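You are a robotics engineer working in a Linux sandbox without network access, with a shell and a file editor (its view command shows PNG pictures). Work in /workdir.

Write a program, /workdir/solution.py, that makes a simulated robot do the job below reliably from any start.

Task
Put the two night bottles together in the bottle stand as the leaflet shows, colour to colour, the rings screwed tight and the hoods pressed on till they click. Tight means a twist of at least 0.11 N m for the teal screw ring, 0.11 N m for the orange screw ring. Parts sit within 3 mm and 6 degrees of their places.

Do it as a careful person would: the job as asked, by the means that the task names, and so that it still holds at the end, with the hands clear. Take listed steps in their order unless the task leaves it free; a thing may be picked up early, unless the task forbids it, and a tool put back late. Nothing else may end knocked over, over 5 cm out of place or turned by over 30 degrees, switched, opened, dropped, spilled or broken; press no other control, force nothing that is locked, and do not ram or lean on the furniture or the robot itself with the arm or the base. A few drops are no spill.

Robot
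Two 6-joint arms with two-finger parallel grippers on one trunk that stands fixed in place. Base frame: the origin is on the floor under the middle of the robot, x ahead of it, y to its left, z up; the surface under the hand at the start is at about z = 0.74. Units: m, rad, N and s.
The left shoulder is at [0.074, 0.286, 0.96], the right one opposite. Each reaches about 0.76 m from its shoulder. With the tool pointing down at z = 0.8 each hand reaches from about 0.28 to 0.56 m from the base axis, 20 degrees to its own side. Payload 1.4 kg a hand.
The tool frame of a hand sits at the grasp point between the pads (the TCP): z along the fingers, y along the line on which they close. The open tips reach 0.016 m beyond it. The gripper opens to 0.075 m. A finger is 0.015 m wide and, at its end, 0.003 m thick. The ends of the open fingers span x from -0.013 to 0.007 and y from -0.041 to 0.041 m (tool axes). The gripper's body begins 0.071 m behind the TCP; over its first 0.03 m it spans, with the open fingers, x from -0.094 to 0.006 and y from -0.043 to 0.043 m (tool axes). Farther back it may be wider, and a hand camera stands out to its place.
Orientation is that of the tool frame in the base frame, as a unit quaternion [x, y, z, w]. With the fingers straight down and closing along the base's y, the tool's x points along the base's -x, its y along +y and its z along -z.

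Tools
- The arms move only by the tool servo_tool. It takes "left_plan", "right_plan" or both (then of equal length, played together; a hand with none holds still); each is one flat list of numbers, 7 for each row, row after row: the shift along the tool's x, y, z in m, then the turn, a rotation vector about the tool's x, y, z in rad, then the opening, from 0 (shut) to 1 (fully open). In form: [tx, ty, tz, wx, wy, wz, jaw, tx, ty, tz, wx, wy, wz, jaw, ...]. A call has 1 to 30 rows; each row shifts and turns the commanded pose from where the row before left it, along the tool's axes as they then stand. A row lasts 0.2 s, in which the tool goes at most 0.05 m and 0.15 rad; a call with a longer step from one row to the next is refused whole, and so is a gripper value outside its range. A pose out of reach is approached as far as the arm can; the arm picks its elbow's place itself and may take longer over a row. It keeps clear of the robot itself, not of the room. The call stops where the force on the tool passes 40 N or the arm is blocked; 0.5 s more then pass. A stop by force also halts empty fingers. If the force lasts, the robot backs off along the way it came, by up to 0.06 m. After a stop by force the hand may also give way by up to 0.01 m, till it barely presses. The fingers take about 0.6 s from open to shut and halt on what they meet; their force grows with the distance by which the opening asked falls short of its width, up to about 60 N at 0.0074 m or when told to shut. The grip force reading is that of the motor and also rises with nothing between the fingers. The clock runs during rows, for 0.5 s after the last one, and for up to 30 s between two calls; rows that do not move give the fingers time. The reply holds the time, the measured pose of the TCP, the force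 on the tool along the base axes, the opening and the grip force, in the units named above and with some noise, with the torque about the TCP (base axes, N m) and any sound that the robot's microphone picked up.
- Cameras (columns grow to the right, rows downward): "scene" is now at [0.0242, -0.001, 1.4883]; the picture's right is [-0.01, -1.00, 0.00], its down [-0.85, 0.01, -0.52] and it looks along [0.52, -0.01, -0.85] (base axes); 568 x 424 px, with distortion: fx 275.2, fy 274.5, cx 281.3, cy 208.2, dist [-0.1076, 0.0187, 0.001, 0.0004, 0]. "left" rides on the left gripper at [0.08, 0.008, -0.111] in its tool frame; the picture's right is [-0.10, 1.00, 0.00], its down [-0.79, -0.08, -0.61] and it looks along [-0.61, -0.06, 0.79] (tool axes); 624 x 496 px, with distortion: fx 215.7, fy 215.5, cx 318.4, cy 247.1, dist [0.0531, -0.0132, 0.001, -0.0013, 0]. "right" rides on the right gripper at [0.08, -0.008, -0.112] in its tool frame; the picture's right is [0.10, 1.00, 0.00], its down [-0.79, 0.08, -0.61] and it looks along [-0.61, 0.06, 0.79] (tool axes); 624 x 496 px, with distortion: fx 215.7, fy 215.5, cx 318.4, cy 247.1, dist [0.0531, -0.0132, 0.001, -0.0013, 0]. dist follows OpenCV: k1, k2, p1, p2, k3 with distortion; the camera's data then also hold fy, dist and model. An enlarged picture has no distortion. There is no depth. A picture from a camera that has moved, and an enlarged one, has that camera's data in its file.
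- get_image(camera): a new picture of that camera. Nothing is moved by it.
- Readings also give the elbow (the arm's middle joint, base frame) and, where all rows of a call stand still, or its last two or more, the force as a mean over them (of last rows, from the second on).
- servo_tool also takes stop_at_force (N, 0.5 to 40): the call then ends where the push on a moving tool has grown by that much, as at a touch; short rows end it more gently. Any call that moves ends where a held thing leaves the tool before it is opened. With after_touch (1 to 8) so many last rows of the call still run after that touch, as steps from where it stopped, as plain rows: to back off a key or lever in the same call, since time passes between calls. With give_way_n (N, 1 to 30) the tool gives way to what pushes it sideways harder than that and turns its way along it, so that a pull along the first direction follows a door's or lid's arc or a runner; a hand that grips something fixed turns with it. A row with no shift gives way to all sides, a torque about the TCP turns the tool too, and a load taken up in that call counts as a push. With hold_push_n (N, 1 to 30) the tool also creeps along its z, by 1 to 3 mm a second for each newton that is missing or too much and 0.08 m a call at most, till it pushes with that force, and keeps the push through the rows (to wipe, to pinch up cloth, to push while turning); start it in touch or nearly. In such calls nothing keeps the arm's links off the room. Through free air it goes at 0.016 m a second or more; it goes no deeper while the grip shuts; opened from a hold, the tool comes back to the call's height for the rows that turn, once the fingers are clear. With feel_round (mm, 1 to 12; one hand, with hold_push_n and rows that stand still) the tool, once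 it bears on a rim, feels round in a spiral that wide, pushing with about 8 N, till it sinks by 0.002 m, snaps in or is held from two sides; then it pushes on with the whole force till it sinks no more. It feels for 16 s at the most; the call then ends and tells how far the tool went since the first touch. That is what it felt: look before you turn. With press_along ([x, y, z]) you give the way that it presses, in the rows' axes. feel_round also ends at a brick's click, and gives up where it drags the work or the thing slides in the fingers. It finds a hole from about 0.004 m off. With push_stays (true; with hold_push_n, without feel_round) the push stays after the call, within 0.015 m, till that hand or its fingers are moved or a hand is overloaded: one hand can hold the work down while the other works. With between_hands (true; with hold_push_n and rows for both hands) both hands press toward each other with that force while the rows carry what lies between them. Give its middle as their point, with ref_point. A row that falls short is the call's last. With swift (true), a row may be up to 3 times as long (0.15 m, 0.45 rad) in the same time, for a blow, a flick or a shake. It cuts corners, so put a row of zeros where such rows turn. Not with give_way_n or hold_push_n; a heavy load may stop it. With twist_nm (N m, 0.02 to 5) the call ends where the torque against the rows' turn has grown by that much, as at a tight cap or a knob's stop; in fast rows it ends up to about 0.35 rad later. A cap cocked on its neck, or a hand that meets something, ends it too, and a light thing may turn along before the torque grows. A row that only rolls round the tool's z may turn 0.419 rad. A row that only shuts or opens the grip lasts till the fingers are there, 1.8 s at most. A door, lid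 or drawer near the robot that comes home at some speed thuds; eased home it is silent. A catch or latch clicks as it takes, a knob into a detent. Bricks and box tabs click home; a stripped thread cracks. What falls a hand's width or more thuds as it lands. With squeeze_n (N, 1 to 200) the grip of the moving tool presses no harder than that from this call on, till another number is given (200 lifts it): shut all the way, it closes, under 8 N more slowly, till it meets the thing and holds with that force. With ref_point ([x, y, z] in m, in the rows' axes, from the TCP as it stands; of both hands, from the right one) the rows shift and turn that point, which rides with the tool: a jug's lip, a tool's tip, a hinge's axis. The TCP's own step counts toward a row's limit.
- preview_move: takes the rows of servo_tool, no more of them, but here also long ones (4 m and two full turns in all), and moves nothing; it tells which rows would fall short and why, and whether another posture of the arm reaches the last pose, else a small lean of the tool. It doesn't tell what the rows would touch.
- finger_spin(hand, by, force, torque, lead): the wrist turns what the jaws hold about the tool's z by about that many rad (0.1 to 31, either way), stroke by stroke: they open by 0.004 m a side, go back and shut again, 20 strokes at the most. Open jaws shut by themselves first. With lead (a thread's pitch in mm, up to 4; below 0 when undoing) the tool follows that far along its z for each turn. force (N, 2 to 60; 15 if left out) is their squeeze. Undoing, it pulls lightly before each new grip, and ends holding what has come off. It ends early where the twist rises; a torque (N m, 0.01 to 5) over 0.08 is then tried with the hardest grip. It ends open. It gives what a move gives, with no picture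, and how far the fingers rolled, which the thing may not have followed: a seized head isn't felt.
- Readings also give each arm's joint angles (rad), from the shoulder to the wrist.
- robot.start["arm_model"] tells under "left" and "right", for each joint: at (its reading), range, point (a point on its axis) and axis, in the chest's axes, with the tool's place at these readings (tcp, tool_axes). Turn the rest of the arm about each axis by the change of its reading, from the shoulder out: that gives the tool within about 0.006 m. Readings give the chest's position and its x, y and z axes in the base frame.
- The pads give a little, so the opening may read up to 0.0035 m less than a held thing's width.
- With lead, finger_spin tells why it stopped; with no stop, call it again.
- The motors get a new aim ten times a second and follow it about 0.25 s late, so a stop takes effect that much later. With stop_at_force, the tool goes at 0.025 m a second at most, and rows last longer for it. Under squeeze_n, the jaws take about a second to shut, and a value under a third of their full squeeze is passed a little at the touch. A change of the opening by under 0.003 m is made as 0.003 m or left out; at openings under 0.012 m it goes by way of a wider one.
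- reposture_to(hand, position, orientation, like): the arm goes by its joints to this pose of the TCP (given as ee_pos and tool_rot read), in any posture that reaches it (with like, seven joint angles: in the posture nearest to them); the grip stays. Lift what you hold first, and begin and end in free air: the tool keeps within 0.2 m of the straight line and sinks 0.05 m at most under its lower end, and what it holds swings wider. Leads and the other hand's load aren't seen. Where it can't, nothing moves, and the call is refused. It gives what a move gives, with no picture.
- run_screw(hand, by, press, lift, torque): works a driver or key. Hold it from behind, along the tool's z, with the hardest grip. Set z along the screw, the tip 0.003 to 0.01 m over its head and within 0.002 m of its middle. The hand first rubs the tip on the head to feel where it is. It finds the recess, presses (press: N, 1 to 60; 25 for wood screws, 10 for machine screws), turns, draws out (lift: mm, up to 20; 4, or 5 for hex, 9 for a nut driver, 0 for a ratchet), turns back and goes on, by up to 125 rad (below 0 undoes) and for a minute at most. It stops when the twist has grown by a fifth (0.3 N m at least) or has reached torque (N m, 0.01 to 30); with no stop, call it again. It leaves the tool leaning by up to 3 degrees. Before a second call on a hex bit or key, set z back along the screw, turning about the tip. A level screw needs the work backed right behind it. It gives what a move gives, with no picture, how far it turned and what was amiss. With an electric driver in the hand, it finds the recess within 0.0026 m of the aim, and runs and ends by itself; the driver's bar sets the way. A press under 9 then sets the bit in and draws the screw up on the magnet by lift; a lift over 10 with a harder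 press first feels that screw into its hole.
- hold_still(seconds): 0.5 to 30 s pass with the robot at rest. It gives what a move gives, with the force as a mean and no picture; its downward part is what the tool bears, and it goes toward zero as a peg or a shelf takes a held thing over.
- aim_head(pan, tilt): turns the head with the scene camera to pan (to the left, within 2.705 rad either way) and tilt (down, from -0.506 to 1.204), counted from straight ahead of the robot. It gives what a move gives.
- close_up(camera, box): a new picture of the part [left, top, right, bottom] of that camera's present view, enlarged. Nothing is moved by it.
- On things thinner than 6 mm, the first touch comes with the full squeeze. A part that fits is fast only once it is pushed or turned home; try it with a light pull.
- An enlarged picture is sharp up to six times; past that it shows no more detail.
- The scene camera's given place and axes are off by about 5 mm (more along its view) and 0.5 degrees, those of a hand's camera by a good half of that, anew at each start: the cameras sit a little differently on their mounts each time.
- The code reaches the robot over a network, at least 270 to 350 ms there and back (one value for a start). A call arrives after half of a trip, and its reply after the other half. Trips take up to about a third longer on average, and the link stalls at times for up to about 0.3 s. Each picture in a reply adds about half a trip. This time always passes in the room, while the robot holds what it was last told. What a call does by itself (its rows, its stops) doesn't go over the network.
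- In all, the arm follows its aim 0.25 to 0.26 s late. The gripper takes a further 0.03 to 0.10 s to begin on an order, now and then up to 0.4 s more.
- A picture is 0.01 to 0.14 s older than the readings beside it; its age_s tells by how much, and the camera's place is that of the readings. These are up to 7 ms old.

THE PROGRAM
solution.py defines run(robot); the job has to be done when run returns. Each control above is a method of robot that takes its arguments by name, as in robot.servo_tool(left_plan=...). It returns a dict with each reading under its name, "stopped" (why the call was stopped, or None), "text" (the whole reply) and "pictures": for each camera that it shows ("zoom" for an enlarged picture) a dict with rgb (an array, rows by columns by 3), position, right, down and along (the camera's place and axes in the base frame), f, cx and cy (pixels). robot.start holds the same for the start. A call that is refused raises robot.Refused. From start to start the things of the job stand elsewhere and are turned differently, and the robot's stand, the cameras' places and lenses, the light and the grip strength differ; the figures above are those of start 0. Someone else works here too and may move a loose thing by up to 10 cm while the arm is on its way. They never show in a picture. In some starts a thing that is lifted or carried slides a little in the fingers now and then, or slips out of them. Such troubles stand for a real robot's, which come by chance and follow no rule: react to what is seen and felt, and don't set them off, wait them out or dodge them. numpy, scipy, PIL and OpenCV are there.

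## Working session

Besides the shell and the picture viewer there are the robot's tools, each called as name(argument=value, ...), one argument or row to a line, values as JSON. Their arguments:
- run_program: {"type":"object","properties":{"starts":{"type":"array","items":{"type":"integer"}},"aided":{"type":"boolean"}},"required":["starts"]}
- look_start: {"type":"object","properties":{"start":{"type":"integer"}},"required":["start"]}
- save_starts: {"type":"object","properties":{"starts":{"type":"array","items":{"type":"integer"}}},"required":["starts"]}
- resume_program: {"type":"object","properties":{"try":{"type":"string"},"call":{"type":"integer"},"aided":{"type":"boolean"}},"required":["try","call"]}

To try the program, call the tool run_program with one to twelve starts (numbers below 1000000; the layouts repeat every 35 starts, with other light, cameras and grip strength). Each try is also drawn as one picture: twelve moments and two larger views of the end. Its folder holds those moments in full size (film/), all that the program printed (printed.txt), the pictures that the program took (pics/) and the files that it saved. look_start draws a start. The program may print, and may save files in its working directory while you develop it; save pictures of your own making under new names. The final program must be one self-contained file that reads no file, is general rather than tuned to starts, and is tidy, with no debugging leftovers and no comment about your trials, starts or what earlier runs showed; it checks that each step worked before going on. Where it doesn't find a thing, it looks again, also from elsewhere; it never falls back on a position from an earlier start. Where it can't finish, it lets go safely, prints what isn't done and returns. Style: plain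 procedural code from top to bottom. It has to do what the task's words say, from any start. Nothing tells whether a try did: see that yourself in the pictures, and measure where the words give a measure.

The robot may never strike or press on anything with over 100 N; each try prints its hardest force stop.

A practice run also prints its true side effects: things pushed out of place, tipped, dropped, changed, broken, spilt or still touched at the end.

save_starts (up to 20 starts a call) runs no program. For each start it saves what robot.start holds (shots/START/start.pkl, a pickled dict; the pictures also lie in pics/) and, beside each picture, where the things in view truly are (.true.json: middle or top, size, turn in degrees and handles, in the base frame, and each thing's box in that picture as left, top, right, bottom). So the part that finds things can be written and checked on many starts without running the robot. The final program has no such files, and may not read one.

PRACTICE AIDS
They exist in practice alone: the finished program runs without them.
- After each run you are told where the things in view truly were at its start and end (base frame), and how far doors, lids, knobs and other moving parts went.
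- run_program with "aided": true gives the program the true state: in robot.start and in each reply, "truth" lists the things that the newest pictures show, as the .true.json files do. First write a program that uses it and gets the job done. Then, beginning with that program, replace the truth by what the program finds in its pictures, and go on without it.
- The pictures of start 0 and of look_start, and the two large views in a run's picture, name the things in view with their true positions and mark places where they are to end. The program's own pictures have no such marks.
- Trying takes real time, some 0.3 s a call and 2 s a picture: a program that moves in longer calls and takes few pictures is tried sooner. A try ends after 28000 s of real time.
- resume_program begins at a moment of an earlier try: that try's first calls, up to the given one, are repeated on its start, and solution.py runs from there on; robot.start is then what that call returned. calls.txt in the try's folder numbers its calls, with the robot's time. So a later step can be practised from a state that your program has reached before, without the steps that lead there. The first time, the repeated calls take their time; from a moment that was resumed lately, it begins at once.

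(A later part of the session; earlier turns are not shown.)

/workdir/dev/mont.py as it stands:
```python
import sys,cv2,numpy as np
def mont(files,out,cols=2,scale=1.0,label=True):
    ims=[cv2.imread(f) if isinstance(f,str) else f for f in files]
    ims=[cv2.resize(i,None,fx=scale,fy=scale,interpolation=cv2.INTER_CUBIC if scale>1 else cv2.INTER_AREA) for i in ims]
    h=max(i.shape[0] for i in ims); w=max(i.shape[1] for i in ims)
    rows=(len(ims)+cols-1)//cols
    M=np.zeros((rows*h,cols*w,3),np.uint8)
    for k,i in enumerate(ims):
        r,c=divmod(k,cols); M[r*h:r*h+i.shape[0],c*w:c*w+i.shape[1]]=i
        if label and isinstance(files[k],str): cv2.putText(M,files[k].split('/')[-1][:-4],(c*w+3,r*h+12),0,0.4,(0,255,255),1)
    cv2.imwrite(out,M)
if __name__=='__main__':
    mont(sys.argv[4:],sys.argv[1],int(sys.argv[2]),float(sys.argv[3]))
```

```bash
cd /workdir && cat src/b_vision.py src/c_filter.py
```

```text
# ---------------------------------------------------------------- pictures

def make_view(camera, picture):
    """A picture with its camera model, as read, and its colour gradients."""
    u, _, vt = np.linalg.svd(np.stack([picture["right"], picture["down"], picture["along"]], -1))
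    rgb = cv2.GaussianBlur(picture["rgb"].astype(np.float32), (0, 0), 0.8)
    red, green, blue = np.moveaxis(rgb / np.float32(0.8 * np.median(rgb[::4, ::4]) + 40), -1, 0)
    opponent = np.dstack([(red + green + blue) * 0.23, (red - green) * 1.3, (red + green) / 2 - blue])
    return SimpleNamespace(
        camera=camera, read=(np.array(picture["position"], float), u @ vt), rgb=rgb,
        f=np.array([picture["f"], picture.get("fy", picture["f"])]), c=np.array([picture["cx"], picture["cy"]]),
        dist=np.array(picture.get("dist", np.zeros(5))), size=np.array(rgb.shape[1::-1]),
        gx=cv2.Sobel(opponent, cv2.CV_32F, 1, 0, scale=0.125), gy=cv2.Sobel(opponent, cv2.CV_32F, 0, 1, scale=0.125))


def project(view, X):
    Y = (X - view.p) @ view.R
    depth = np.maximum(Y[..., 2], 1e-3)
    x, y = Y[..., 0] / depth, Y[..., 1] / depth
    k1, k2, p1, p2, k3 = view.dist
    r2 = np.minimum(x * x + y * y, 4.0)
    k = 1 + r2 * (k1 + r2 * (k2 + r2 * k3))
    return np.stack([x * k + 2 * p1 * x * y + p2 * (r2 + 2 * x * x),
                     y * k + p1 * (r2 + 2 * y * y) + 2 * p2 * x * y], -1) * view.f + view.c


def in_picture(view, X, border=4):
    uv = project(view, X)
    return (unit(X - view.p) @ view.R[:, 2] > 0.5) & np.all((uv > border) & (uv < view.size - 1 - border), -1)


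def sample(image, uv):
    """Image values at pixels uv, an array of shape (rows, columns, 2)."""
    uv = uv.astype(np.float32)
    return cv2.remap(image, uv[..., 0], uv[..., 1], cv2.INTER_LINEAR)


def edge_strength(view, uv, normal):
    gradient = sample(view.gx, uv) * normal[..., :1] + sample(view.gy, uv) * normal[..., 1:]
    return np.sqrt(np.einsum("...i,...i", gradient, gradient))


def nearest_edges(view, uv, normal, reach):
    """For each outline point: how far along its normal the likeliest edge lies, and how clear it is."""
    steps = np.arange(-np.ceil(2.5 * reach + 1), np.ceil(2.5 * reach + 1) + 0.1, 0.5)
    g = edge_strength(view, uv[:, None] + normal[:, None] * steps[:, None], normal[:, None])
    peak = (g[:, 1:-1] >= g[:, :-2]) & (g[:, 1:-1] > g[:, 2:])
    score = peak * np.minimum(g[:, 1:-1], 0.06) * np.exp(-0.5 * (steps[1:-1] / reach) ** 2)
    best = score.argmax(1) + 1
    mass = np.exp(-0.5 * (steps - steps[best][:, None]) ** 2) * g ** 2
    clear = np.clip((g[np.arange(len(g)), best] - 0.008) / 0.025, 0, 1) * (score.max(1) > 0)
    return (mass * steps).sum(1) / (mass.sum(1) + 1e-12), clear


# ---------------------------------------------------------------- outlines of the parts

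def make_shape(kind):
    corners = np.array(PROFILES[kind], float) / 1000
    sides = np.diff(corners, axis=0)
    solid = np.zeros((440, 160), np.uint8)          # the cross-section, at 0.25 mm a cell
    cv2.fillPoly(solid, [np.round(corners * 64000).astype(np.int32)], 1, shift=4)
    return SimpleNamespace(corners=corners, sides=sides, normals=unit(sides[:, ::-1] * [1, -1]),
                           solid=cv2.erode(solid, np.ones((3, 3), np.uint8)) > 0,
                           lines=np.array(PRINTED_LINES.get(kind, [])) / 1000,
                           radius=corners[:, 0].max(), height=corners[:, 1].max())


SHAPES = {kind: make_shape(kind) for kind in PROFILES}


def hidden_by(shape, points, eye):
    """Which points the shape hides from the eye; all in the shape's frame."""
    way = unit(eye - points)
    to_middle = UP * shape.height / 2 - points
    along = (to_middle * way).sum(-1)
    bound = np.hypot(shape.radius, shape.height / 2)
    near = (np.linalg.norm(np.cross(to_middle, way), axis=-1) < bound) & (along > -bound)
    steps = np.maximum(along[near, None] - bound, 0) + np.arange(0.0012, 2 * bound, 0.0012)
    Y = (points[near, None] + way[near, None] * steps[..., None]) * 4000 + 0.5
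    r, h = np.hypot(Y[..., 0], Y[..., 1]).astype(int), np.floor(Y[..., 2]).astype(int)
    hidden = np.zeros(len(points), bool)
    hidden[near] = (shape.solid[np.clip(h, 0, 439), np.minimum(r, 159)] & (h >= 0)).any(1)
    return hidden


def outline(shape, eye, step):
    """Points and tangents of the silhouette and the creases that the eye sees, in the shape's frame."""
    distance, bearing = np.hypot(eye[0], eye[1]) + 1e-9, np.arctan2(eye[1], eye[0])
    rows = []                                       # radius, height, angle, tangent (out, round, up)
    for i, ((r, h), side, normal) in enumerate(zip(shape.corners, shape.sides, shape.normals)):
        length = np.linalg.norm(side)
        if abs(normal[0]) > 1e-3 and length > 0.0012:
            cosine = (r - normal[1] * (eye[2] - h) / normal[0]) / distance
            count = max(1, int(length / step))
            if abs(cosine) < 1:
                rows += [(r + side[0] * t, h + side[1] * t, sign * np.arccos(cosine), side[0], 0, side[1])
                         for t in (np.arange(count) + 0.5) / count for sign in (1, -1)]
        if r > 0:
            before = shape.normals[i - 1]
            angles = np.linspace(0, 2 * np.pi, max(8, int(2 * np.pi * r / step)), endpoint=False)
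            a, b = (n[0] * (distance * np.cos(angles) - r) + n[1] * (eye[2] - h) > 0 for n in (before, normal))
            convex = before[0] * normal[1] > before[1] * normal[0]
            shown = ((a != b) & convex) | (a & b & (before @ normal < 0.75))
            rows += [(r, h, angle, 0, 1, 0) for angle in angles[shown]]
    rows += [(r, h, angle, 0, 1, 0) for r, h in shape.lines for angle in np.arange(-1.2, 1.2, step / r)]
    rows = np.array(rows)
    out = np.stack([np.cos(rows[:, 2] + bearing), np.sin(rows[:, 2] + bearing), np.zeros(len(rows))], -1)
    points = rows[:, :1] * out + rows[:, 1:2] * UP
    tangents = unit(rows[:, 3:4] * out + rows[:, 4:5] * np.cross(UP, out) + rows[:, 5:] * UP)
    seen = ~hidden_by(shape, points, eye)
    return points[seen], tangents[seen]


def hidden_by_arm(hand, points, eye, own_camera):
    """Which points a hand, or its arm, hides from the eye."""
    p, R, _ = frame(hand)
    start, end = (points - p) @ R, (eye - p) @ R
    hidden = np.zeros(len(points), bool)
    faces = gripper_faces(S.reply[hand + "_opening"])
    for piece in faces[:2] + faces[4:] if own_camera else faces:
        a = start @ piece[:, :3].T + piece[:, 3] - (0.0015 if own_camera else 0.006)
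        b = end @ piece[:, :3].T + piece[:, 3] - (0.0015 if own_camera else 0.006)
        t = a / (a - b + 1e-12)
        hidden |= np.where(a > b, t, 0).max(1) < np.minimum(np.where(a < b, t, 1).min(1), 1)
    if not own_camera:
        way = unit(eye - points)
        for ball in arm_balls(hand, S.arms[hand].joints):
            hidden |= (np.linalg.norm(np.cross(ball - points, way), axis=1) < 0.055) & \
                      (np.linalg.norm(ball - eye) < np.linalg.norm(points - eye, axis=1))
    return hidden


def arm_balls(hand, q):
    """Centres of balls of about 5 cm radius that cover the arm from the shoulder to the wrist."""
    points, axes, _, _ = arm_frames(hand, q)
    return np.vstack([np.linspace(points[1], points[2], 6), np.linspace(points[2], points[3], 6)[1:],
                      (points[3] + points[4]) / 2, points[4] + 0.04 * SIDE[hand] * axes[4]])


def visible_outline(view, name, p, R):
    """The outline of a part at pose p, R, without what other things hide, and the share that is left."""
    shape = SHAPES[S.parts[name].kind]
    step = np.clip(4 * np.linalg.norm(p - view.p) / view.f[0], 0.0015, 0.004)
    points, tangents = outline(shape, (view.p - p) @ R, step)
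    points, tangents = p + points @ R.T, tangents @ R.T
    seen = in_picture(view, points)
    for other, part in S.parts.items():
        if other != name and part.known and part.kind in SHAPES and seen.any():
            po, Ro, _ = frame(other)
            seen[seen] = ~hidden_by(SHAPES[part.kind], (points[seen] - po) @ Ro, (view.p - po) @ Ro)
    for hand in SIDE:
        if seen.any():
            seen[seen] = ~hidden_by_arm(hand, points[seen], view.p, hand == view.camera)
    return points[seen], tangents[seen], seen.mean()


def outline_in_picture(view, points, tangents):
    """Pixels, edge normals, and each pixel's movement per twist of the points about the base origin."""
    uv = project(view, points)
    slope = np.stack([project(view, points + 1e-5 * axis) - uv for axis in np.eye(3)], -1) / 1e-5
    along = unit(np.einsum("nij,nj->ni", slope, tangents))
    return uv, along[:, ::-1] * [1, -1], np.concatenate([slope, np.cross(points[:, None], slope)], -1)


def best_shift(view, uv, normal, spread):
    """The shift of an outline, of covariance spread in pixels, that lays it best on the picture's edges."""
    reach = np.minimum(3.5 * np.sqrt(np.diag(spread)) + 1.5, 90)
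    step = 1.5 if reach.max() < 45 else 2.2
    grid = np.stack(np.meshgrid(*(np.arange(-(r // step), r // step + 1) * step for r in reach)), -1).reshape(-1, 2)
    cost = np.einsum("ni,ij,nj->n", grid, np.linalg.inv(spread + np.eye(2)), grid)
    grid, cost = grid[cost < 13], cost[cost < 13]
    every = max(1, len(uv) // 90)
    strength = edge_strength(view, uv[None, ::every] + grid[:, None], normal[None, ::every])
    return grid[np.argmax(np.minimum(strength / 0.05, 1).mean(1) - 0.004 * cost)]


def moved(twist, points, pivot):
    """Points after a twist about the base origin, applied as a true rotation about the pivot."""
    return pivot + twist[:3] + np.cross(twist[3:], pivot) + (points - pivot) @ rot(twist[3:]).T


def fit_outline(view, trace, pivot, spread):
    """Fits the outline trace(twist) to the picture, for a twist of prior covariance spread.

    Returns the twist, its information matrix and vector from the picture alone, and the share of
    the outline that lies on edges."""
    twist = np.zeros(6)
    points, tangents = trace(twist)
    if len(points) < 12:
        return None
    uv, normal, motion = outline_in_picture(view, points, tangents)
    middle = motion.mean(0)
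    in_pixels = middle @ spread @ middle.T
    twist = spread @ middle.T @ np.linalg.solve(in_pixels + 0.25 * np.eye(2), best_shift(view, uv, normal, in_pixels))
    rest = spread - spread @ middle.T @ np.linalg.solve(in_pixels + np.eye(2), middle @ spread)
    wide = np.clip(np.sqrt(np.einsum("nij,jk,nik->n", motion, rest, motion).max()), 1.5, 6)
    prior = np.linalg.inv(spread)
    for number, reach in enumerate(np.geomspace(wide, 1.0, 6)):
        if number in (0, 3):
            base = twist
            traced, tangents = trace(base)
            if len(traced) < 12:
                return None
        points = moved(twist - base, traced, pivot)
        uv, normal, motion = outline_in_picture(view, points, tangents)
        J = np.einsum("ni,nij->nj", normal, motion)
        offset, clear = nearest_edges(view, uv, normal, reach)
        target = offset + J @ twist
        for _ in range(4):
            weight = clear / (1 + ((target - J @ twist) / (0.7 * reach)) ** 2) ** 2 / max(1.0, reach / 1.5) ** 2
            H, b = J.T @ (J * weight[:, None]), J.T @ (weight * target)
            twist = np.linalg.solve(H + prior, b)
    return SimpleNamespace(twist=twist, H=H, b=b, count=len(points), uv=uv,
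                           quality=np.mean(clear * (np.abs(target - J @ twist) < 1.0)))


# ---------------------------------------------------------------- the filter

# Standard deviations of the errors (m, rad).
SCENE_ERROR = [0.004, 0.004, 0.006] + [0.007] * 3
MOUNT_ERROR = [0.002, 0.002, 0.003] + [0.004] * 3
ARM_ERROR = [0.012, 0.012, 0.012, 0.012, 0.012, 0.05] + [0.01] * 3 + [0.003] * 3 + [0.02] * 3 + [0.003] * 3
POSTURE_ERROR = np.array([0.003] * 3 + [0.015] * 3)


def add_state(name, deviations, mean=0.0):
    """Gives the filter a block of unknowns, or starts an existing block anew."""
    if name not in S.block:
        S.block[name] = slice(len(S.x), len(S.x) + len(deviations))
        S.x, S.P = np.pad(S.x, (0, len(deviations))), np.pad(S.P, (0, len(deviations)))
    block = S.block[name]
    S.x[block], S.P[block], S.P[:, block] = mean, 0, 0
    S.P[block, block] = np.diag(np.square(deviations))


def loosen(name, deviations):
    S.P[S.block[name], S.block[name]] += np.diag(np.square(deviations))


def put_part(name, parent, position, deviations, R=np.eye(3)):
    """Sets where a part's foot is believed to be, in the frame of its parent (None: the base)."""
    part = S.parts[name]
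    part.parent, part.R, part.known = parent, R, True
    add_state(name, deviations, np.r_[position, 0, 0])


def arm_error_basis(hand, p, R):
    """Shift and turn of the tool per unknown of the arm: joint offsets, sag, tool offset, base offset."""
    points, axes, _, _ = arm_frames(hand, solve_arm(hand, p, R)[0])
    joints = np.hstack([np.cross(axes, p - points), axes]).T
    masses = [(points[2] + points[3]) / 2, points[4]]
    sag = [np.cross(masses[0] - points[1], -UP) @ axes[1] + np.cross(masses[1] - points[1], -UP) @ axes[1],
           np.cross(masses[0] - points[2], -UP) @ axes[2] + np.cross(masses[1] - points[2], -UP) @ axes[2],
           np.cross((points[4] + p) / 2 - points[3], -UP) @ axes[3] * 4]
    return np.hstack([joints, joints[:, 1:4] * sag, np.kron(np.eye(2), R), np.eye(6)[:, :3]])


def note_pose(hand, p, R):
    """Takes in a hand's pose as read. What was learnt about its last posture fades as it moves."""
    arm = S.arms[hand]
    joints = solve_arm(hand, p, R)[0]
    change = np.linalg.norm(p - arm.noted[0]) + 0.1 * np.linalg.norm(rotvec(R @ arm.noted[1].T))
    if change > 0.002:
        keep = np.exp(-change / 0.15)
        block = S.block[hand + " posture"]
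        S.x[block] *= keep
        S.P[block] *= keep
        S.P[:, block] *= keep
        loosen(hand + " posture", POSTURE_ERROR * np.sqrt(1 - keep ** 2))
        arm.noted = p, R
    arm.read, arm.joints, arm.basis = (p, R), joints, arm_error_basis(hand, p, R)


def note_reply(reply):
    if "left_ee_pos" in reply:
        S.reply = reply
        for hand in SIDE:
            note_pose(hand, *read_pose(reply, hand))
    return reply


def read_pose(reply, hand):
    return np.array(reply[hand + "_ee_pos"], float), Rotation.from_quat(reply[hand + "_tool_rot"]).as_matrix()


def frame(name):
    """Best estimate of the pose of a hand or part, and its twist per change of the filter's state."""
    G = np.zeros((6, len(S.x)))
    if name is None:
        return np.zeros(3), np.eye(3), G
    if name in SIDE:
        arm = S.arms[name]
        error = arm.basis @ S.x[S.block[name]] + S.x[S.block[name + " posture"]]
        p, R = arm.read[0] + error[:3], rot(error[3:]) @ arm.read[1]
        G[:, S.block[name + " posture"]] = about(p)
        G[:, S.block[name]] = about(p) @ arm.basis
        return p, R, G
    part, x = S.parts[name], S.x[S.block[name]]
    p, R, G = frame(part.parent)
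    p, own = p + R @ x[:3], R @ part.R
    G[:, S.block[name]] = np.hstack([about(p, R)[:, :3], about(p, own)[:, 3:5]])
    return p, own @ rot([x[3], x[4], 0]), G


def aim(view):
    """Brings the view's camera pose up to date with the filter."""
    if view.camera in SIDE:
        p, R, view.G = frame(view.camera)
        p, R = p + R @ S.arms[view.camera].mount[0], R @ S.arms[view.camera].mount[1]
    else:
        (p, R), view.G = view.read, np.zeros((6, len(S.x)))
    block = S.block[view.camera + " camera"]
    view.p, view.R = p + R @ S.x[block][:3], R @ rot(S.x[block][3:])
    view.G[:, block] = about(view.p, R)
    return view


def take_in(camera, picture):
    view = make_view(camera, picture)
    if camera in SIDE:
        offset, turn = S.arms[camera].mount
        R = view.read[1] @ turn.T
        note_pose(camera, view.read[0] - R @ offset, R)
    return aim(view)


def update(G, fit, slack):
    """Takes in a fit of the twist G @ state, which also holds an error of covariance slack."""
    gain = S.P @ G.T @ np.linalg.inv(np.eye(6) + fit.H @ (G @ S.P @ G.T + slack))
    S.x = S.x + gain @ fit.b
    S.P = S.P - gain @ fit.H @ G @ S.P
    S.P = (S.P + S.P.T) / 2


def fit_part(view, name):
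    """Fits a part's outline near where the filter expects it; None if too little of it is in view."""
    aim(view)
    p, R, G = frame(name)
    G = G - view.G
    shape = SHAPES[S.parts[name].kind]
    middle = p + R[:, 2] * shape.height / 2
    if not in_picture(view, middle, -0.05 * view.f[0] / np.linalg.norm(middle - view.p)):
        return None
    distance = np.linalg.norm(middle - view.p)
    pixel = distance / view.f[0]
    rough = 2.0 if S.parts[name].kind in ("bottle", "hood") else 1.0
    M = about(middle, turn_onto(UP, unit(middle - view.p)))
    size_error = 0.003 + 0.25 * pixel / shape.radius
    slack = M @ np.diag(np.square([0.0001 + 0.2 * pixel] * 2 + [distance * size_error] + [0.005 + size_error] * 3)) \
        @ M.T * rough
    shares = []

    def trace(twist):
        points, tangents, share = visible_outline(view, name, moved(twist, p, middle), rot(twist[3:]) @ R)
        shares.append(share)
        return points, tangents

    spread = G @ S.P @ G.T + slack
    fit = fit_outline(view, trace, middle, spread)
    if fit is None or shares[-1] < 0.15:
        return None
    fit.G, fit.slack, fit.share = G, slack, shares[-1]
    fit.surprise = fit.twist @ np.linalg.solve(spread, fit.twist)
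    fit.good = fit.quality > (0.35 if rough > 1 else 0.45) and fit.surprise < 30
    return fit


def observe(view, names):
    """Fits these parts in the view, and takes in the fits that are good. Returns all fits by name."""
    fits = {}
    for name in names:
        fit = fit_part(view, name) if S.parts[name].known else None
        if fit is not None:
            fits[name] = fit
            if fit.good:
                update(fit.G, fit, fit.slack)
    return fits


def observe_fingers(view):
    """Finds the empty fingers in their hand's picture, which tells how the camera sits on its mount."""
    hand = view.camera
    p, R, G = frame(hand)
    pieces = list(zip(FINGER_OUTLINE, FINGER_OUTLINE[1:], (12, 6, 6, 3, 14, 12)))
    points = np.vstack([np.linspace(a, b, 2 * count + 1)[1::2] for a, b, count in pieces])
    tangents = np.vstack([[unit(b - a)] * count for a, b, count in pieces])
    points += [0, S.reply[hand + "_opening"] / 2, 0]
    points, tangents = (np.vstack([v, v * [1, -1, 1]]) @ R.T for v in (points, tangents))
    seen = in_picture(aim(view), p + points)
    slack = about(p) @ np.diag(np.square([0.0002] * 3 + [0.003] * 3)) @ about(p).T
    G = G - view.G
    fit = fit_outline(view, lambda twist: (moved(twist, p + points[seen], p), tangents[seen]), p, G @ S.P @ G.T + slack)
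    if fit is not None and fit.quality > 0.5:
        update(G, fit, slack)
    return fit


def start_filter(reply):
    S.x, S.P, S.block, S.arms, S.parts = np.zeros(0), np.zeros((0, 0)), {}, {}, {}
    add_state("scene camera", SCENE_ERROR)
    for hand in SIDE:
        p, R = read_pose(reply, hand)
        position, axes = make_view(hand, reply["pictures"][hand]).read
        S.arms[hand] = SimpleNamespace(noted=(p, R), command=(p, R), jaw=1.0, holds=None,
                                       mount=((position - p) @ R, R.T @ axes))
        add_state(hand, ARM_ERROR)
        add_state(hand + " posture", POSTURE_ERROR)
        add_state(hand + " camera", MOUNT_ERROR)
    for colour in COLOURS:
        for kind in PROFILES:
            S.parts[f"{colour} {kind}"] = SimpleNamespace(kind=kind, colour=colour, known=False, parent=None)
            add_state(f"{colour} {kind}", [0.0] * 5)
    note_reply(reply)
```

```bash
cd /workdir && cat src/d_motion.py dev/load.py dev/harness.py dev/ph1.py dev/surv0.py dev/truth.py solution.py
```

```text
# ---------------------------------------------------------------- moving and looking

def call(tool, **arguments):
    return note_reply(getattr(S.robot, tool)(**arguments))


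def reading_for(hand, p, R):
    """The pose that a hand must read for its tool to be truly at p, R."""
    now, turned, _ = frame(hand)
    keep = np.exp(-(np.linalg.norm(p - now) + 0.1 * np.linalg.norm(rotvec(R @ turned.T))) / 0.15)
    read = p, R
    for _ in range(2):
        error = arm_error_basis(hand, *read) @ S.x[S.block[hand]] + keep * S.x[S.block[hand + " posture"]]
        read = p - error[:3], rot(-error[3:]) @ R
    return read


def play(hand, poses, step=0.04, turn=0.13, rest=2, **options):
    """Leads the commanded pose through these poses, then rests. Returns the last reply."""
    arm = S.arms[hand]
    rows, (p, R) = [], arm.command
    for goal, axes in poses:
        swing = rotvec(R.T @ axes)
        count = int(max(1, np.ceil(np.linalg.norm(goal - p) / step), np.ceil(np.linalg.norm(swing) / turn)))
        rows += [[*((goal - p) @ R @ rot(swing * i / count) / count), *(swing / count), arm.jaw] for i in range(count)]
        p, R = goal, axes
    rows += [[0.0] * 6 + [arm.jaw]] * rest
    for first in range(0, len(rows), 30):
        reply = call("servo_tool", **{hand + "_plan": np.ravel(rows[first:first + 30]).tolist()}, **options)
        if "out of reach" in reply["text"]:
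            reply["stopped"] = "out of reach"
        if reply["stopped"]:
            p, R = arm.read
            break
    arm.command = p, R
    return reply


def go(hand, p, R, **options):
    return play(hand, [reading_for(hand, p, R)], **options)


def nudge(hand, shift=np.zeros(3), rotation=np.eye(3), **options):
    p, R = S.arms[hand].command
    return play(hand, [(p + shift, rotation @ R)], **options)


def set_jaws(hand, width, rest=2, **options):
    S.arms[hand].jaw = float(np.clip(width / OPEN, 0, 1))
    return play(hand, [], rest=rest, **options)


def settle(hand, p, R, tolerance=0.0007):
    """Corrects the command until the tool is at p, R."""
    for _ in range(4):
        now, turned, _ = frame(hand)
        print("   settle", np.round((p - now) * 1000, 1), np.round(np.degrees(rotvec(R @ turned.T)), 1),
              "lag", np.round((S.arms[hand].command[0] - S.arms[hand].read[0]) * 1000, 1))
        if np.linalg.norm(p - now) < tolerance and np.linalg.norm(rotvec(R @ turned.T)) < 0.015:
            return True
        nudge(hand, 0.8 * (p - now), rot(0.8 * rotvec(R @ turned.T)), rest=3)
    return False


def whole_view(camera):
    S.whole[camera] = take_in(camera, S.robot.get_image(camera=camera)["pictures"][camera])
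    return S.whole[camera]


def enlarged_view(camera, point, radius):
    """An enlarged picture of what lies within radius of the point."""
    whole = aim(S.whole[camera])
    half = radius * whole.f[1] / max((point - whole.p) @ whole.R[:, 2], 0.03)
    half = np.clip(half, whole.size[1] / 12, whole.size[1] / 2 - 1) * whole.size / whole.size[1]
    middle = np.clip(project(whole, point), half, whole.size - half)
    box = [int(v) for v in (*(middle - half), *(middle + half))]
    return take_in(camera, S.robot.close_up(camera=camera, box=box)["pictures"]["zoom"])
import glob,pickle,json,sys,time,os
exec(compile(''.join(open(f).read() for f in sorted(glob.glob('/workdir/src/*.py'))),'/tmp/sol_all.py','exec'))
open('/tmp/sol_all.py','w').write(''.join(open(f).read() for f in sorted(glob.glob('/workdir/src/*.py'))))
np.set_printoptions(precision=4,suppress=True,linewidth=170)
cv2.setNumThreads(1)
def truth_parts(T,sx=.056,sy=.006):
    out={};cnt={}
    for t in T:
        k=t['name'].split()[-1];c=np.array([*t['centre'][:2],.74])
        if k=='stand':
            a=np.radians(t['yaw']);u=np.array([np.cos(a),np.sin(a),0]);w=np.array([-u[1],u[0],0])
            out['orange socket']=c+u*sx+w*sy;out['teal socket']=c-u*sx+w*sy
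        elif k in PROFILES and not t['tilt']:
            col=t['name'].split()[0]
            if col not in COLOURS: col=COLOURS[cnt.get(k,0)];cnt[k]=cnt.get(k,0)+1
            out[f'{col} {k}']=c
    return out
def draw(view,fits,sc=1,gam=1):
    im=cv2.resize((255*(view.rgb[...,::-1]/255)**gam).astype(np.uint8),None,fx=sc,fy=sc,interpolation=cv2.INTER_CUBIC)
    for n,f in fits.items():
        col=(0,255,0) if getattr(f,'good',True) else (0,0,255)
        for u in (f.uv+.5)*sc-.5:
            if np.all(abs(u)<5000): cv2.circle(im,(int(u[0]*16),int(u[1]*16)),9,col,-1,cv2.LINE_AA,4)
        u=f.uv.max(0)*sc;cv2.putText(im,'%.2f %d'%(f.quality,getattr(f,'surprise',0)),(int(np.clip(u[0]-30,0,im.shape[1]-70)),int(np.clip(u[1]+10,12,im.shape[0]-3))),0,.42,(0,255,255),1)
    return im
"""development harness: logs calls, saves overlays, checkpoints"""
import sys;sys.path.insert(0,'/workdir/dev')
import load
from load import *
G=load.__dict__
class Log:
    def __init__(s,robot,n=0): s.r=robot;s.start=robot.start;s.Refused=robot.Refused;s.n=n;s.verbose=False;s.truth=robot.start.get('truth');s.f=open('texts.txt','w')
    def __getattr__(s,name):
        def f(**k):
            s.n+=1
            r=getattr(s.r,name)(**k)
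            if 'truth' in r: s.truth=r['truth']
            s.f.write(f"#{s.n} {name} { {a:(b if not a.endswith('_plan') else (len(b)//7,np.round(np.reshape(b,(-1,7))[:,:6].sum(0),4).tolist(),b[-1])) for a,b in k.items()} }\n{r['text']}\n\n");s.f.flush()
            if r.get('stopped'): print(f'#{s.n} STOP',r['stopped'])
            return r
        return f
def checkpoint(tag=''):
    d={k:v for k,v in S.__dict__.items() if k not in('robot','whole')}
    d['reply']={k:v for k,v in d['reply'].items() if k!='pictures'}
    d['whole']={c:SimpleNamespace(**{k:x for k,x in v.__dict__.items() if k not in('rgb','gx','gy')}) for c,v in S.whole.items()}
    pickle.dump(d,open(f'state_{S.robot.n}.pkl','wb'));print('CHECKPOINT',tag,S.robot.n,'t',S.reply['time_s'])
def restore(robot,run,n):
    S.__dict__.update(pickle.load(open(f'/workdir/runs/{run}/state_{n}.pkl','rb')));S.robot=Log(robot,n)
def show(view,fits,tag=''):
    cv2.imwrite(f'o{S.robot.n:03d}{tag}.jpg',draw(view,fits))
def brief(h,tag=''):
    r=S.reply;a=S.arms[h];p,R,_=frame(h)
    extra=[l for l in r['text'].split('\n') if not l.startswith(('left_','right_','time_s','chest','head','left joints','right joints'))]
    print(f'#{S.robot.n}',tag,'p',np.round(p*1000,1),'lag',np.round((a.command[0]-a.read[0])*1000,1),'F',r.get(h+'_mean force',r[h+'_ft_force']),'T',r[h+'_ft_torque'],'o',r[h+'_opening'],r[h+'_gripper_force'],' '.join(extra)[:400])
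def tr(word):
    print('   truth',[(t['name'],t['centre'],t['yaw'],t['tilt']) for t in S.robot.truth if any(w in t['name'] for w in word.split(','))])
from harness import *
def look(h,names=None,zoom=None,r=.06):
    v=whole_view(h);f=observe(v,names or [n for n in S.parts]);show(v,f)
    if zoom is not None:
        v=enlarged_view(h,zoom,r);f=observe(v,names or [n for n in S.parts]);show(v,f)
    return f
def park(h):
    call('reposture_to',hand=h,position=[.25,.5*SIDE[h],1.],orientation=[0,1,0,0]);S.arms[h].command=(np.array([.25,.5*SIDE[h],1.]),tool_axes(0,0))
def begin(robot):
    S.robot=Log(robot);S.whole={};start_filter(robot.start)
    for h in SIDE: park(h)
    v=whole_view('scene')
    for n,c in truth_parts(S.robot.truth).items(): put_part(n,None,c,[.002]*2+[.0002,.002,.002])
    observe(v,list(S.parts))
    for n in S.parts:
        if S.parts[n].known and n.split()[1] in('socket','ring','tube'):
            v=enlarged_view('scene',frame(n)[0]+UP*.03,.08);show(v,observe(v,list(S.parts)))
    for h in SIDE:
        whole_view(h);v=take_in(h,S.robot.close_up(camera=h,box=[230,170,430,330])['pictures']['zoom']);f=observe_fingers(v);print(h,f.quality,S.x[S.block[h+' camera']])
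def reparent(n,parent,dev):
    p,R,G=frame(n);pp,Rp,Gp=frame(parent)
    put_part(n,parent,(p-pp)@Rp,dev,Rp.T@R)
def az_of(h,p): d=p-shoulder(h);return np.arctan2(d[1],d[0])
def pick(h,n,tip,width,squeeze,H=.93,da=0):
    c=frame(n)[0];R=tool_axes(az_of(h,c)+da,0)
    p=frame(h)[0];S.arms[h].jaw=min(1,width/OPEN)
    play(h,[reading_for(h,np.r_[p[:2],max(H,p[2])],frame(h)[1]),reading_for(h,np.r_[c[:2],H],R)],rest=4);brief(h,'hover')
    look(h)
    top=SHAPES[S.parts[n].kind].height
    c=frame(n)[0];go(h,c+UP*(top+.016+.012),R,step=.02,rest=4);brief(h,'above')
    look(h,zoom=c+UP*top/2)
    c=frame(n)[0];settle(h,c+UP*(top+.028),R)
    go(h,c+UP*(tip+.016),R,step=.008,rest=3);brief(h,'down')
    settle(h,c+UP*(tip+.016),R)
    f=look(h,[n],zoom=c+UP*top/2);tr(n.split()[1]);checkpoint('before grip')
    set_jaws(h,0,rest=6,squeeze_n=squeeze);brief(h,'shut')
    reparent(n,h,[.002,.002,.001,.03,.03])
    nudge(h,UP*.03,step=.01,rest=3);brief(h,'lifted')
    f=look(h,[n],zoom=frame(n)[0]+UP*top/2);print('in hand',S.x[S.block[n]],[(x.quality,x.surprise) for x in f.values()]);tr(n.split()[1]);print('   est',frame(n)[0]+frame(n)[1][:,2]*top/2)
def pose_for(h,n,foot,az):
    p,R,_=frame(h);pn,Rn,_=frame(n)
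    Rt=tool_axes(az,0);axis=Rt@(R.T@Rn[:,2]);Rt=turn_onto(axis,UP)@Rt
    return foot-Rt@((pn-p)@R),Rt
def place(h,n,base,height,gap,H=.925,da=0):
    c=frame(base)[0];az=az_of(h,c)+da
    p=frame(h)[0];g,R=pose_for(h,n,c+UP*(height+gap+.015),az);H=max(H,g[2])
    play(h,[reading_for(h,np.r_[p[:2],min(H,.925)],frame(h)[1]),reading_for(h,np.r_[g[:2],H],R)],rest=4);brief(h,'hover')
    look(h)
    g,R=pose_for(h,n,frame(base)[0]+UP*(height+gap),az);go(h,g,R,step=.015,rest=4)
    loosen(n,[.0005]*3+[.01]*2)
    f=look(h,zoom=frame(n)[0]+UP*.01,r=.07);print('in hand',S.x[S.block[n]],{k:(round(x.quality,2),round(x.surprise)) for k,x in f.items()})
    g,R=pose_for(h,n,frame(base)[0]+UP*(height+gap),az);settle(h,g,R);brief(h,'aligned');checkpoint('aligned '+n)
    print('   est',frame(n)[0]+frame(n)[1][:,2]*SHAPES[S.parts[n].kind].height/2,'base',frame(base)[0]);whole_view('scene');tr(n.split()[1])
def lower(h,d,step=.006):
    for i in range(int(round(d/step))):
        nudge(h,-UP*step,step=.002,rest=2);brief(h,'lower')
def release(h,n,width):
    set_jaws(h,width,rest=3);brief(h,'open');reparent(n,None,[.002,.002,.002,.03,.03])
    f=look(h,[n],zoom=frame(n)[0]+UP*.03)
    nudge(h,UP*.06,step=.01);look(h);tr(n.split()[1]);print('   est',frame(n)[0]+frame(n)[1][:,2]*SHAPES[S.parts[n].kind].height/2);checkpoint('released '+n)
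def descend(h,target,stops,step=.004):
    """target() gives the final pose; stops are heights above it"""
    for s in stops:
        g,R=target();p,Rn,_=frame(h);d=g+UP*s-p;d[:2]*=.8
        nudge(h,d,rot(.7*rotvec(R@Rn.T)),step=step,rest=3);brief(h,'desc %.1f err %s'%(s*1000,np.round((g+UP*s-frame(h)[0])*1000,1)))
def short(word):
    return ' '.join('%s %s y%d t%d'%(t['name'].split()[-1],np.round(np.array(t['centre'])*1000).astype(int),t['yaw'],t['tilt']) for t in S.robot.truth if any(w in t['name'] for w in word.split(',')))
def centre(h,target,n=3,tol=.0007):
    for i in range(n):
        g,R=target();p,Rn,_=frame(h)
        if np.linalg.norm(g-p)<tol and np.linalg.norm(rotvec(R@Rn.T))<.012: break
        nudge(h,.8*(g-p),rot(.8*rotvec(R@Rn.T)),rest=4)
from ph1 import *
def run(robot):
    S.robot=Log(robot);S.whole={};start_filter(robot.start)
    for h in SIDE: park(h)
    call('aim_head',pan=0,tilt=1.02)
    out=dict(start=robot.start,reply=S.reply,pics=[])
    r=S.robot.get_image(camera='scene');S.whole['scene']=take_in('scene',r['pictures']['scene']);out['pics'].append(r['pictures']['scene']);out['truth']=r['truth']
    for box in ([95,115,325,287],[243,115,473,287]):
        out['pics'].append(S.robot.close_up(camera='scene',box=box)['pictures']['zoom'])
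    for t in out['truth']:
        if t['tilt'] and 'tube' in t['name']:
            uv=project(S.whole['scene'],np.array(t['centre']))
            out['pics'].append(S.robot.close_up(camera='scene',box=[int(uv[0]-48),int(uv[1]-36),int(uv[0]+48),int(uv[1]+36)])['pictures']['zoom'])
    pickle.dump(out,open('survey.pkl','wb'))
import json,pickle,numpy as np
def things(s):
    out={}
    for c in ('scene','left','right'):
        for t in json.load(open(f'/workdir/shots/{s}/pics/000_{c}.true.json'))['things']:
            out[(t['name'],tuple(t['centre']))]=t
    return list(out.values())
if __name__=='__main__':
  for s in range(35):
    T=things(s)
    d=pickle.load(open(f'/workdir/shots/{s}/start.pkl','rb'))
    print(s,len(T),d['left_ee_pos'],d['right_ee_pos'],d['head pan, tilt'],d['chest position'])
    for t in sorted(T,key=lambda t:t['name']): print('    ',t['name'],t['centre'],t['size'],t['yaw'],t['tilt'],t['foot_top_z'],[k for k in t if k not in('name','centre','size','yaw','tilt','foot_top_z','box')])
import sys; sys.path.insert(0,'/workdir/dev')
from surv0 import run
```

```bash
cd /workdir && cat > dev/sv1.py <<'E'
from load import *
import pickle
for s in (40,42,44,46,51,54,57,61,63,69,47,38):
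    d=pickle.load(open(f'/workdir/runs/018_start{s}/survey.pkl','rb'))
    for i,p in enumerate(d['pics']):
        cv2.imwrite(f'/workdir/v/sv{s}_{i}.png',p['rgb'][...,::-1])
    print(s,[p['rgb'].shape for p in d['pics']],[round(p['f']) for p in d['pics']])
E
cd dev && python3 sv1.py && cd .. && python3 dev/mont.py v/m1.png 2 1.3 v/sv40_0.png v/sv44_0.png v/sv40_1.png v/sv40_2.png
```

```text
40 [(424, 568, 3), (421, 568, 3), (421, 568, 3), (421, 568, 3)] [301, 697, 696, 1694]
42 [(424, 568, 3), (421, 568, 3), (421, 568, 3), (421, 568, 3)] [335, 784, 783, 1908]
44 [(424, 568, 3), (421, 568, 3), (421, 568, 3), (421, 568, 3)] [342, 801, 800, 1884]
46 [(424, 568, 3), (421, 568, 3), (421, 568, 3), (421, 568, 3)] [324, 756, 755, 1866]
51 [(424, 568, 3), (421, 568, 3), (421, 568, 3)] [322, 752, 751]
54 [(424, 568, 3), (421, 568, 3), (421, 568, 3), (421, 568, 3)] [266, 608, 607, 1528]
57 [(424, 568, 3), (421, 568, 3), (421, 568, 3), (421, 568, 3)] [261, 594, 593, 1499]
61 [(424, 568, 3), (421, 568, 3), (421, 568, 3), (421, 568, 3)] [268, 611, 610, 1536]
63 [(424, 568, 3), (421, 568, 3), (421, 568, 3), (421, 568, 3)] [290, 670, 669, 1662]
69 [(424, 568, 3), (421, 568, 3), (421, 568, 3), (421, 568, 3)] [261, 593, 592, 1507]
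47 [(424, 568, 3), (421, 568, 3), (421, 568, 3)] [339, 795, 794]
38 [(424, 568, 3), (421, 568, 3), (421, 568, 3)] [331, 774, 773]
```

View /workdir/v/m1.png

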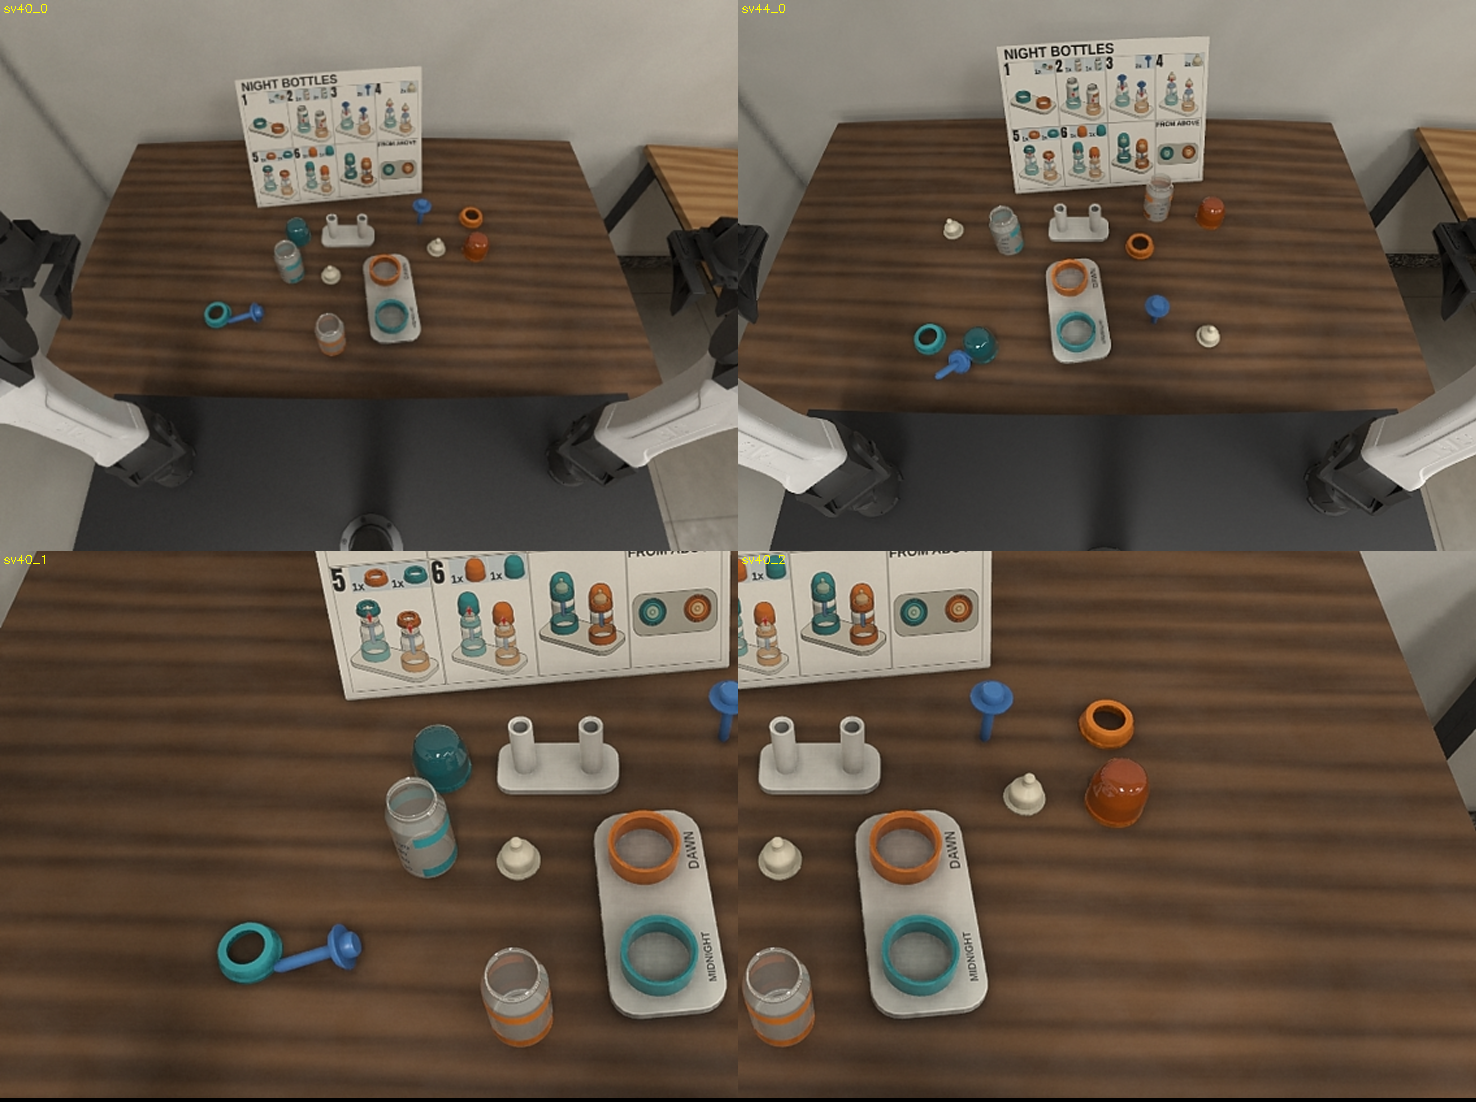

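```bash
cd /workdir && python3 dev/mont.py v/m1.png 3 0.9 v/sv40_3.png v/sv42_3.png v/sv44_3.png v/sv46_3.png v/sv54_3.png v/sv57_3.png v/sv61_3.png v/sv63_3.png v/sv69_3.png; python3 dev/mont.py v/m2.png 3 0.9 v/sv{42,46,51,54,57,61,63,69,47,38}_0.png v/sv51_1.png v/sv51_2.png
```

```text
(no output)
```

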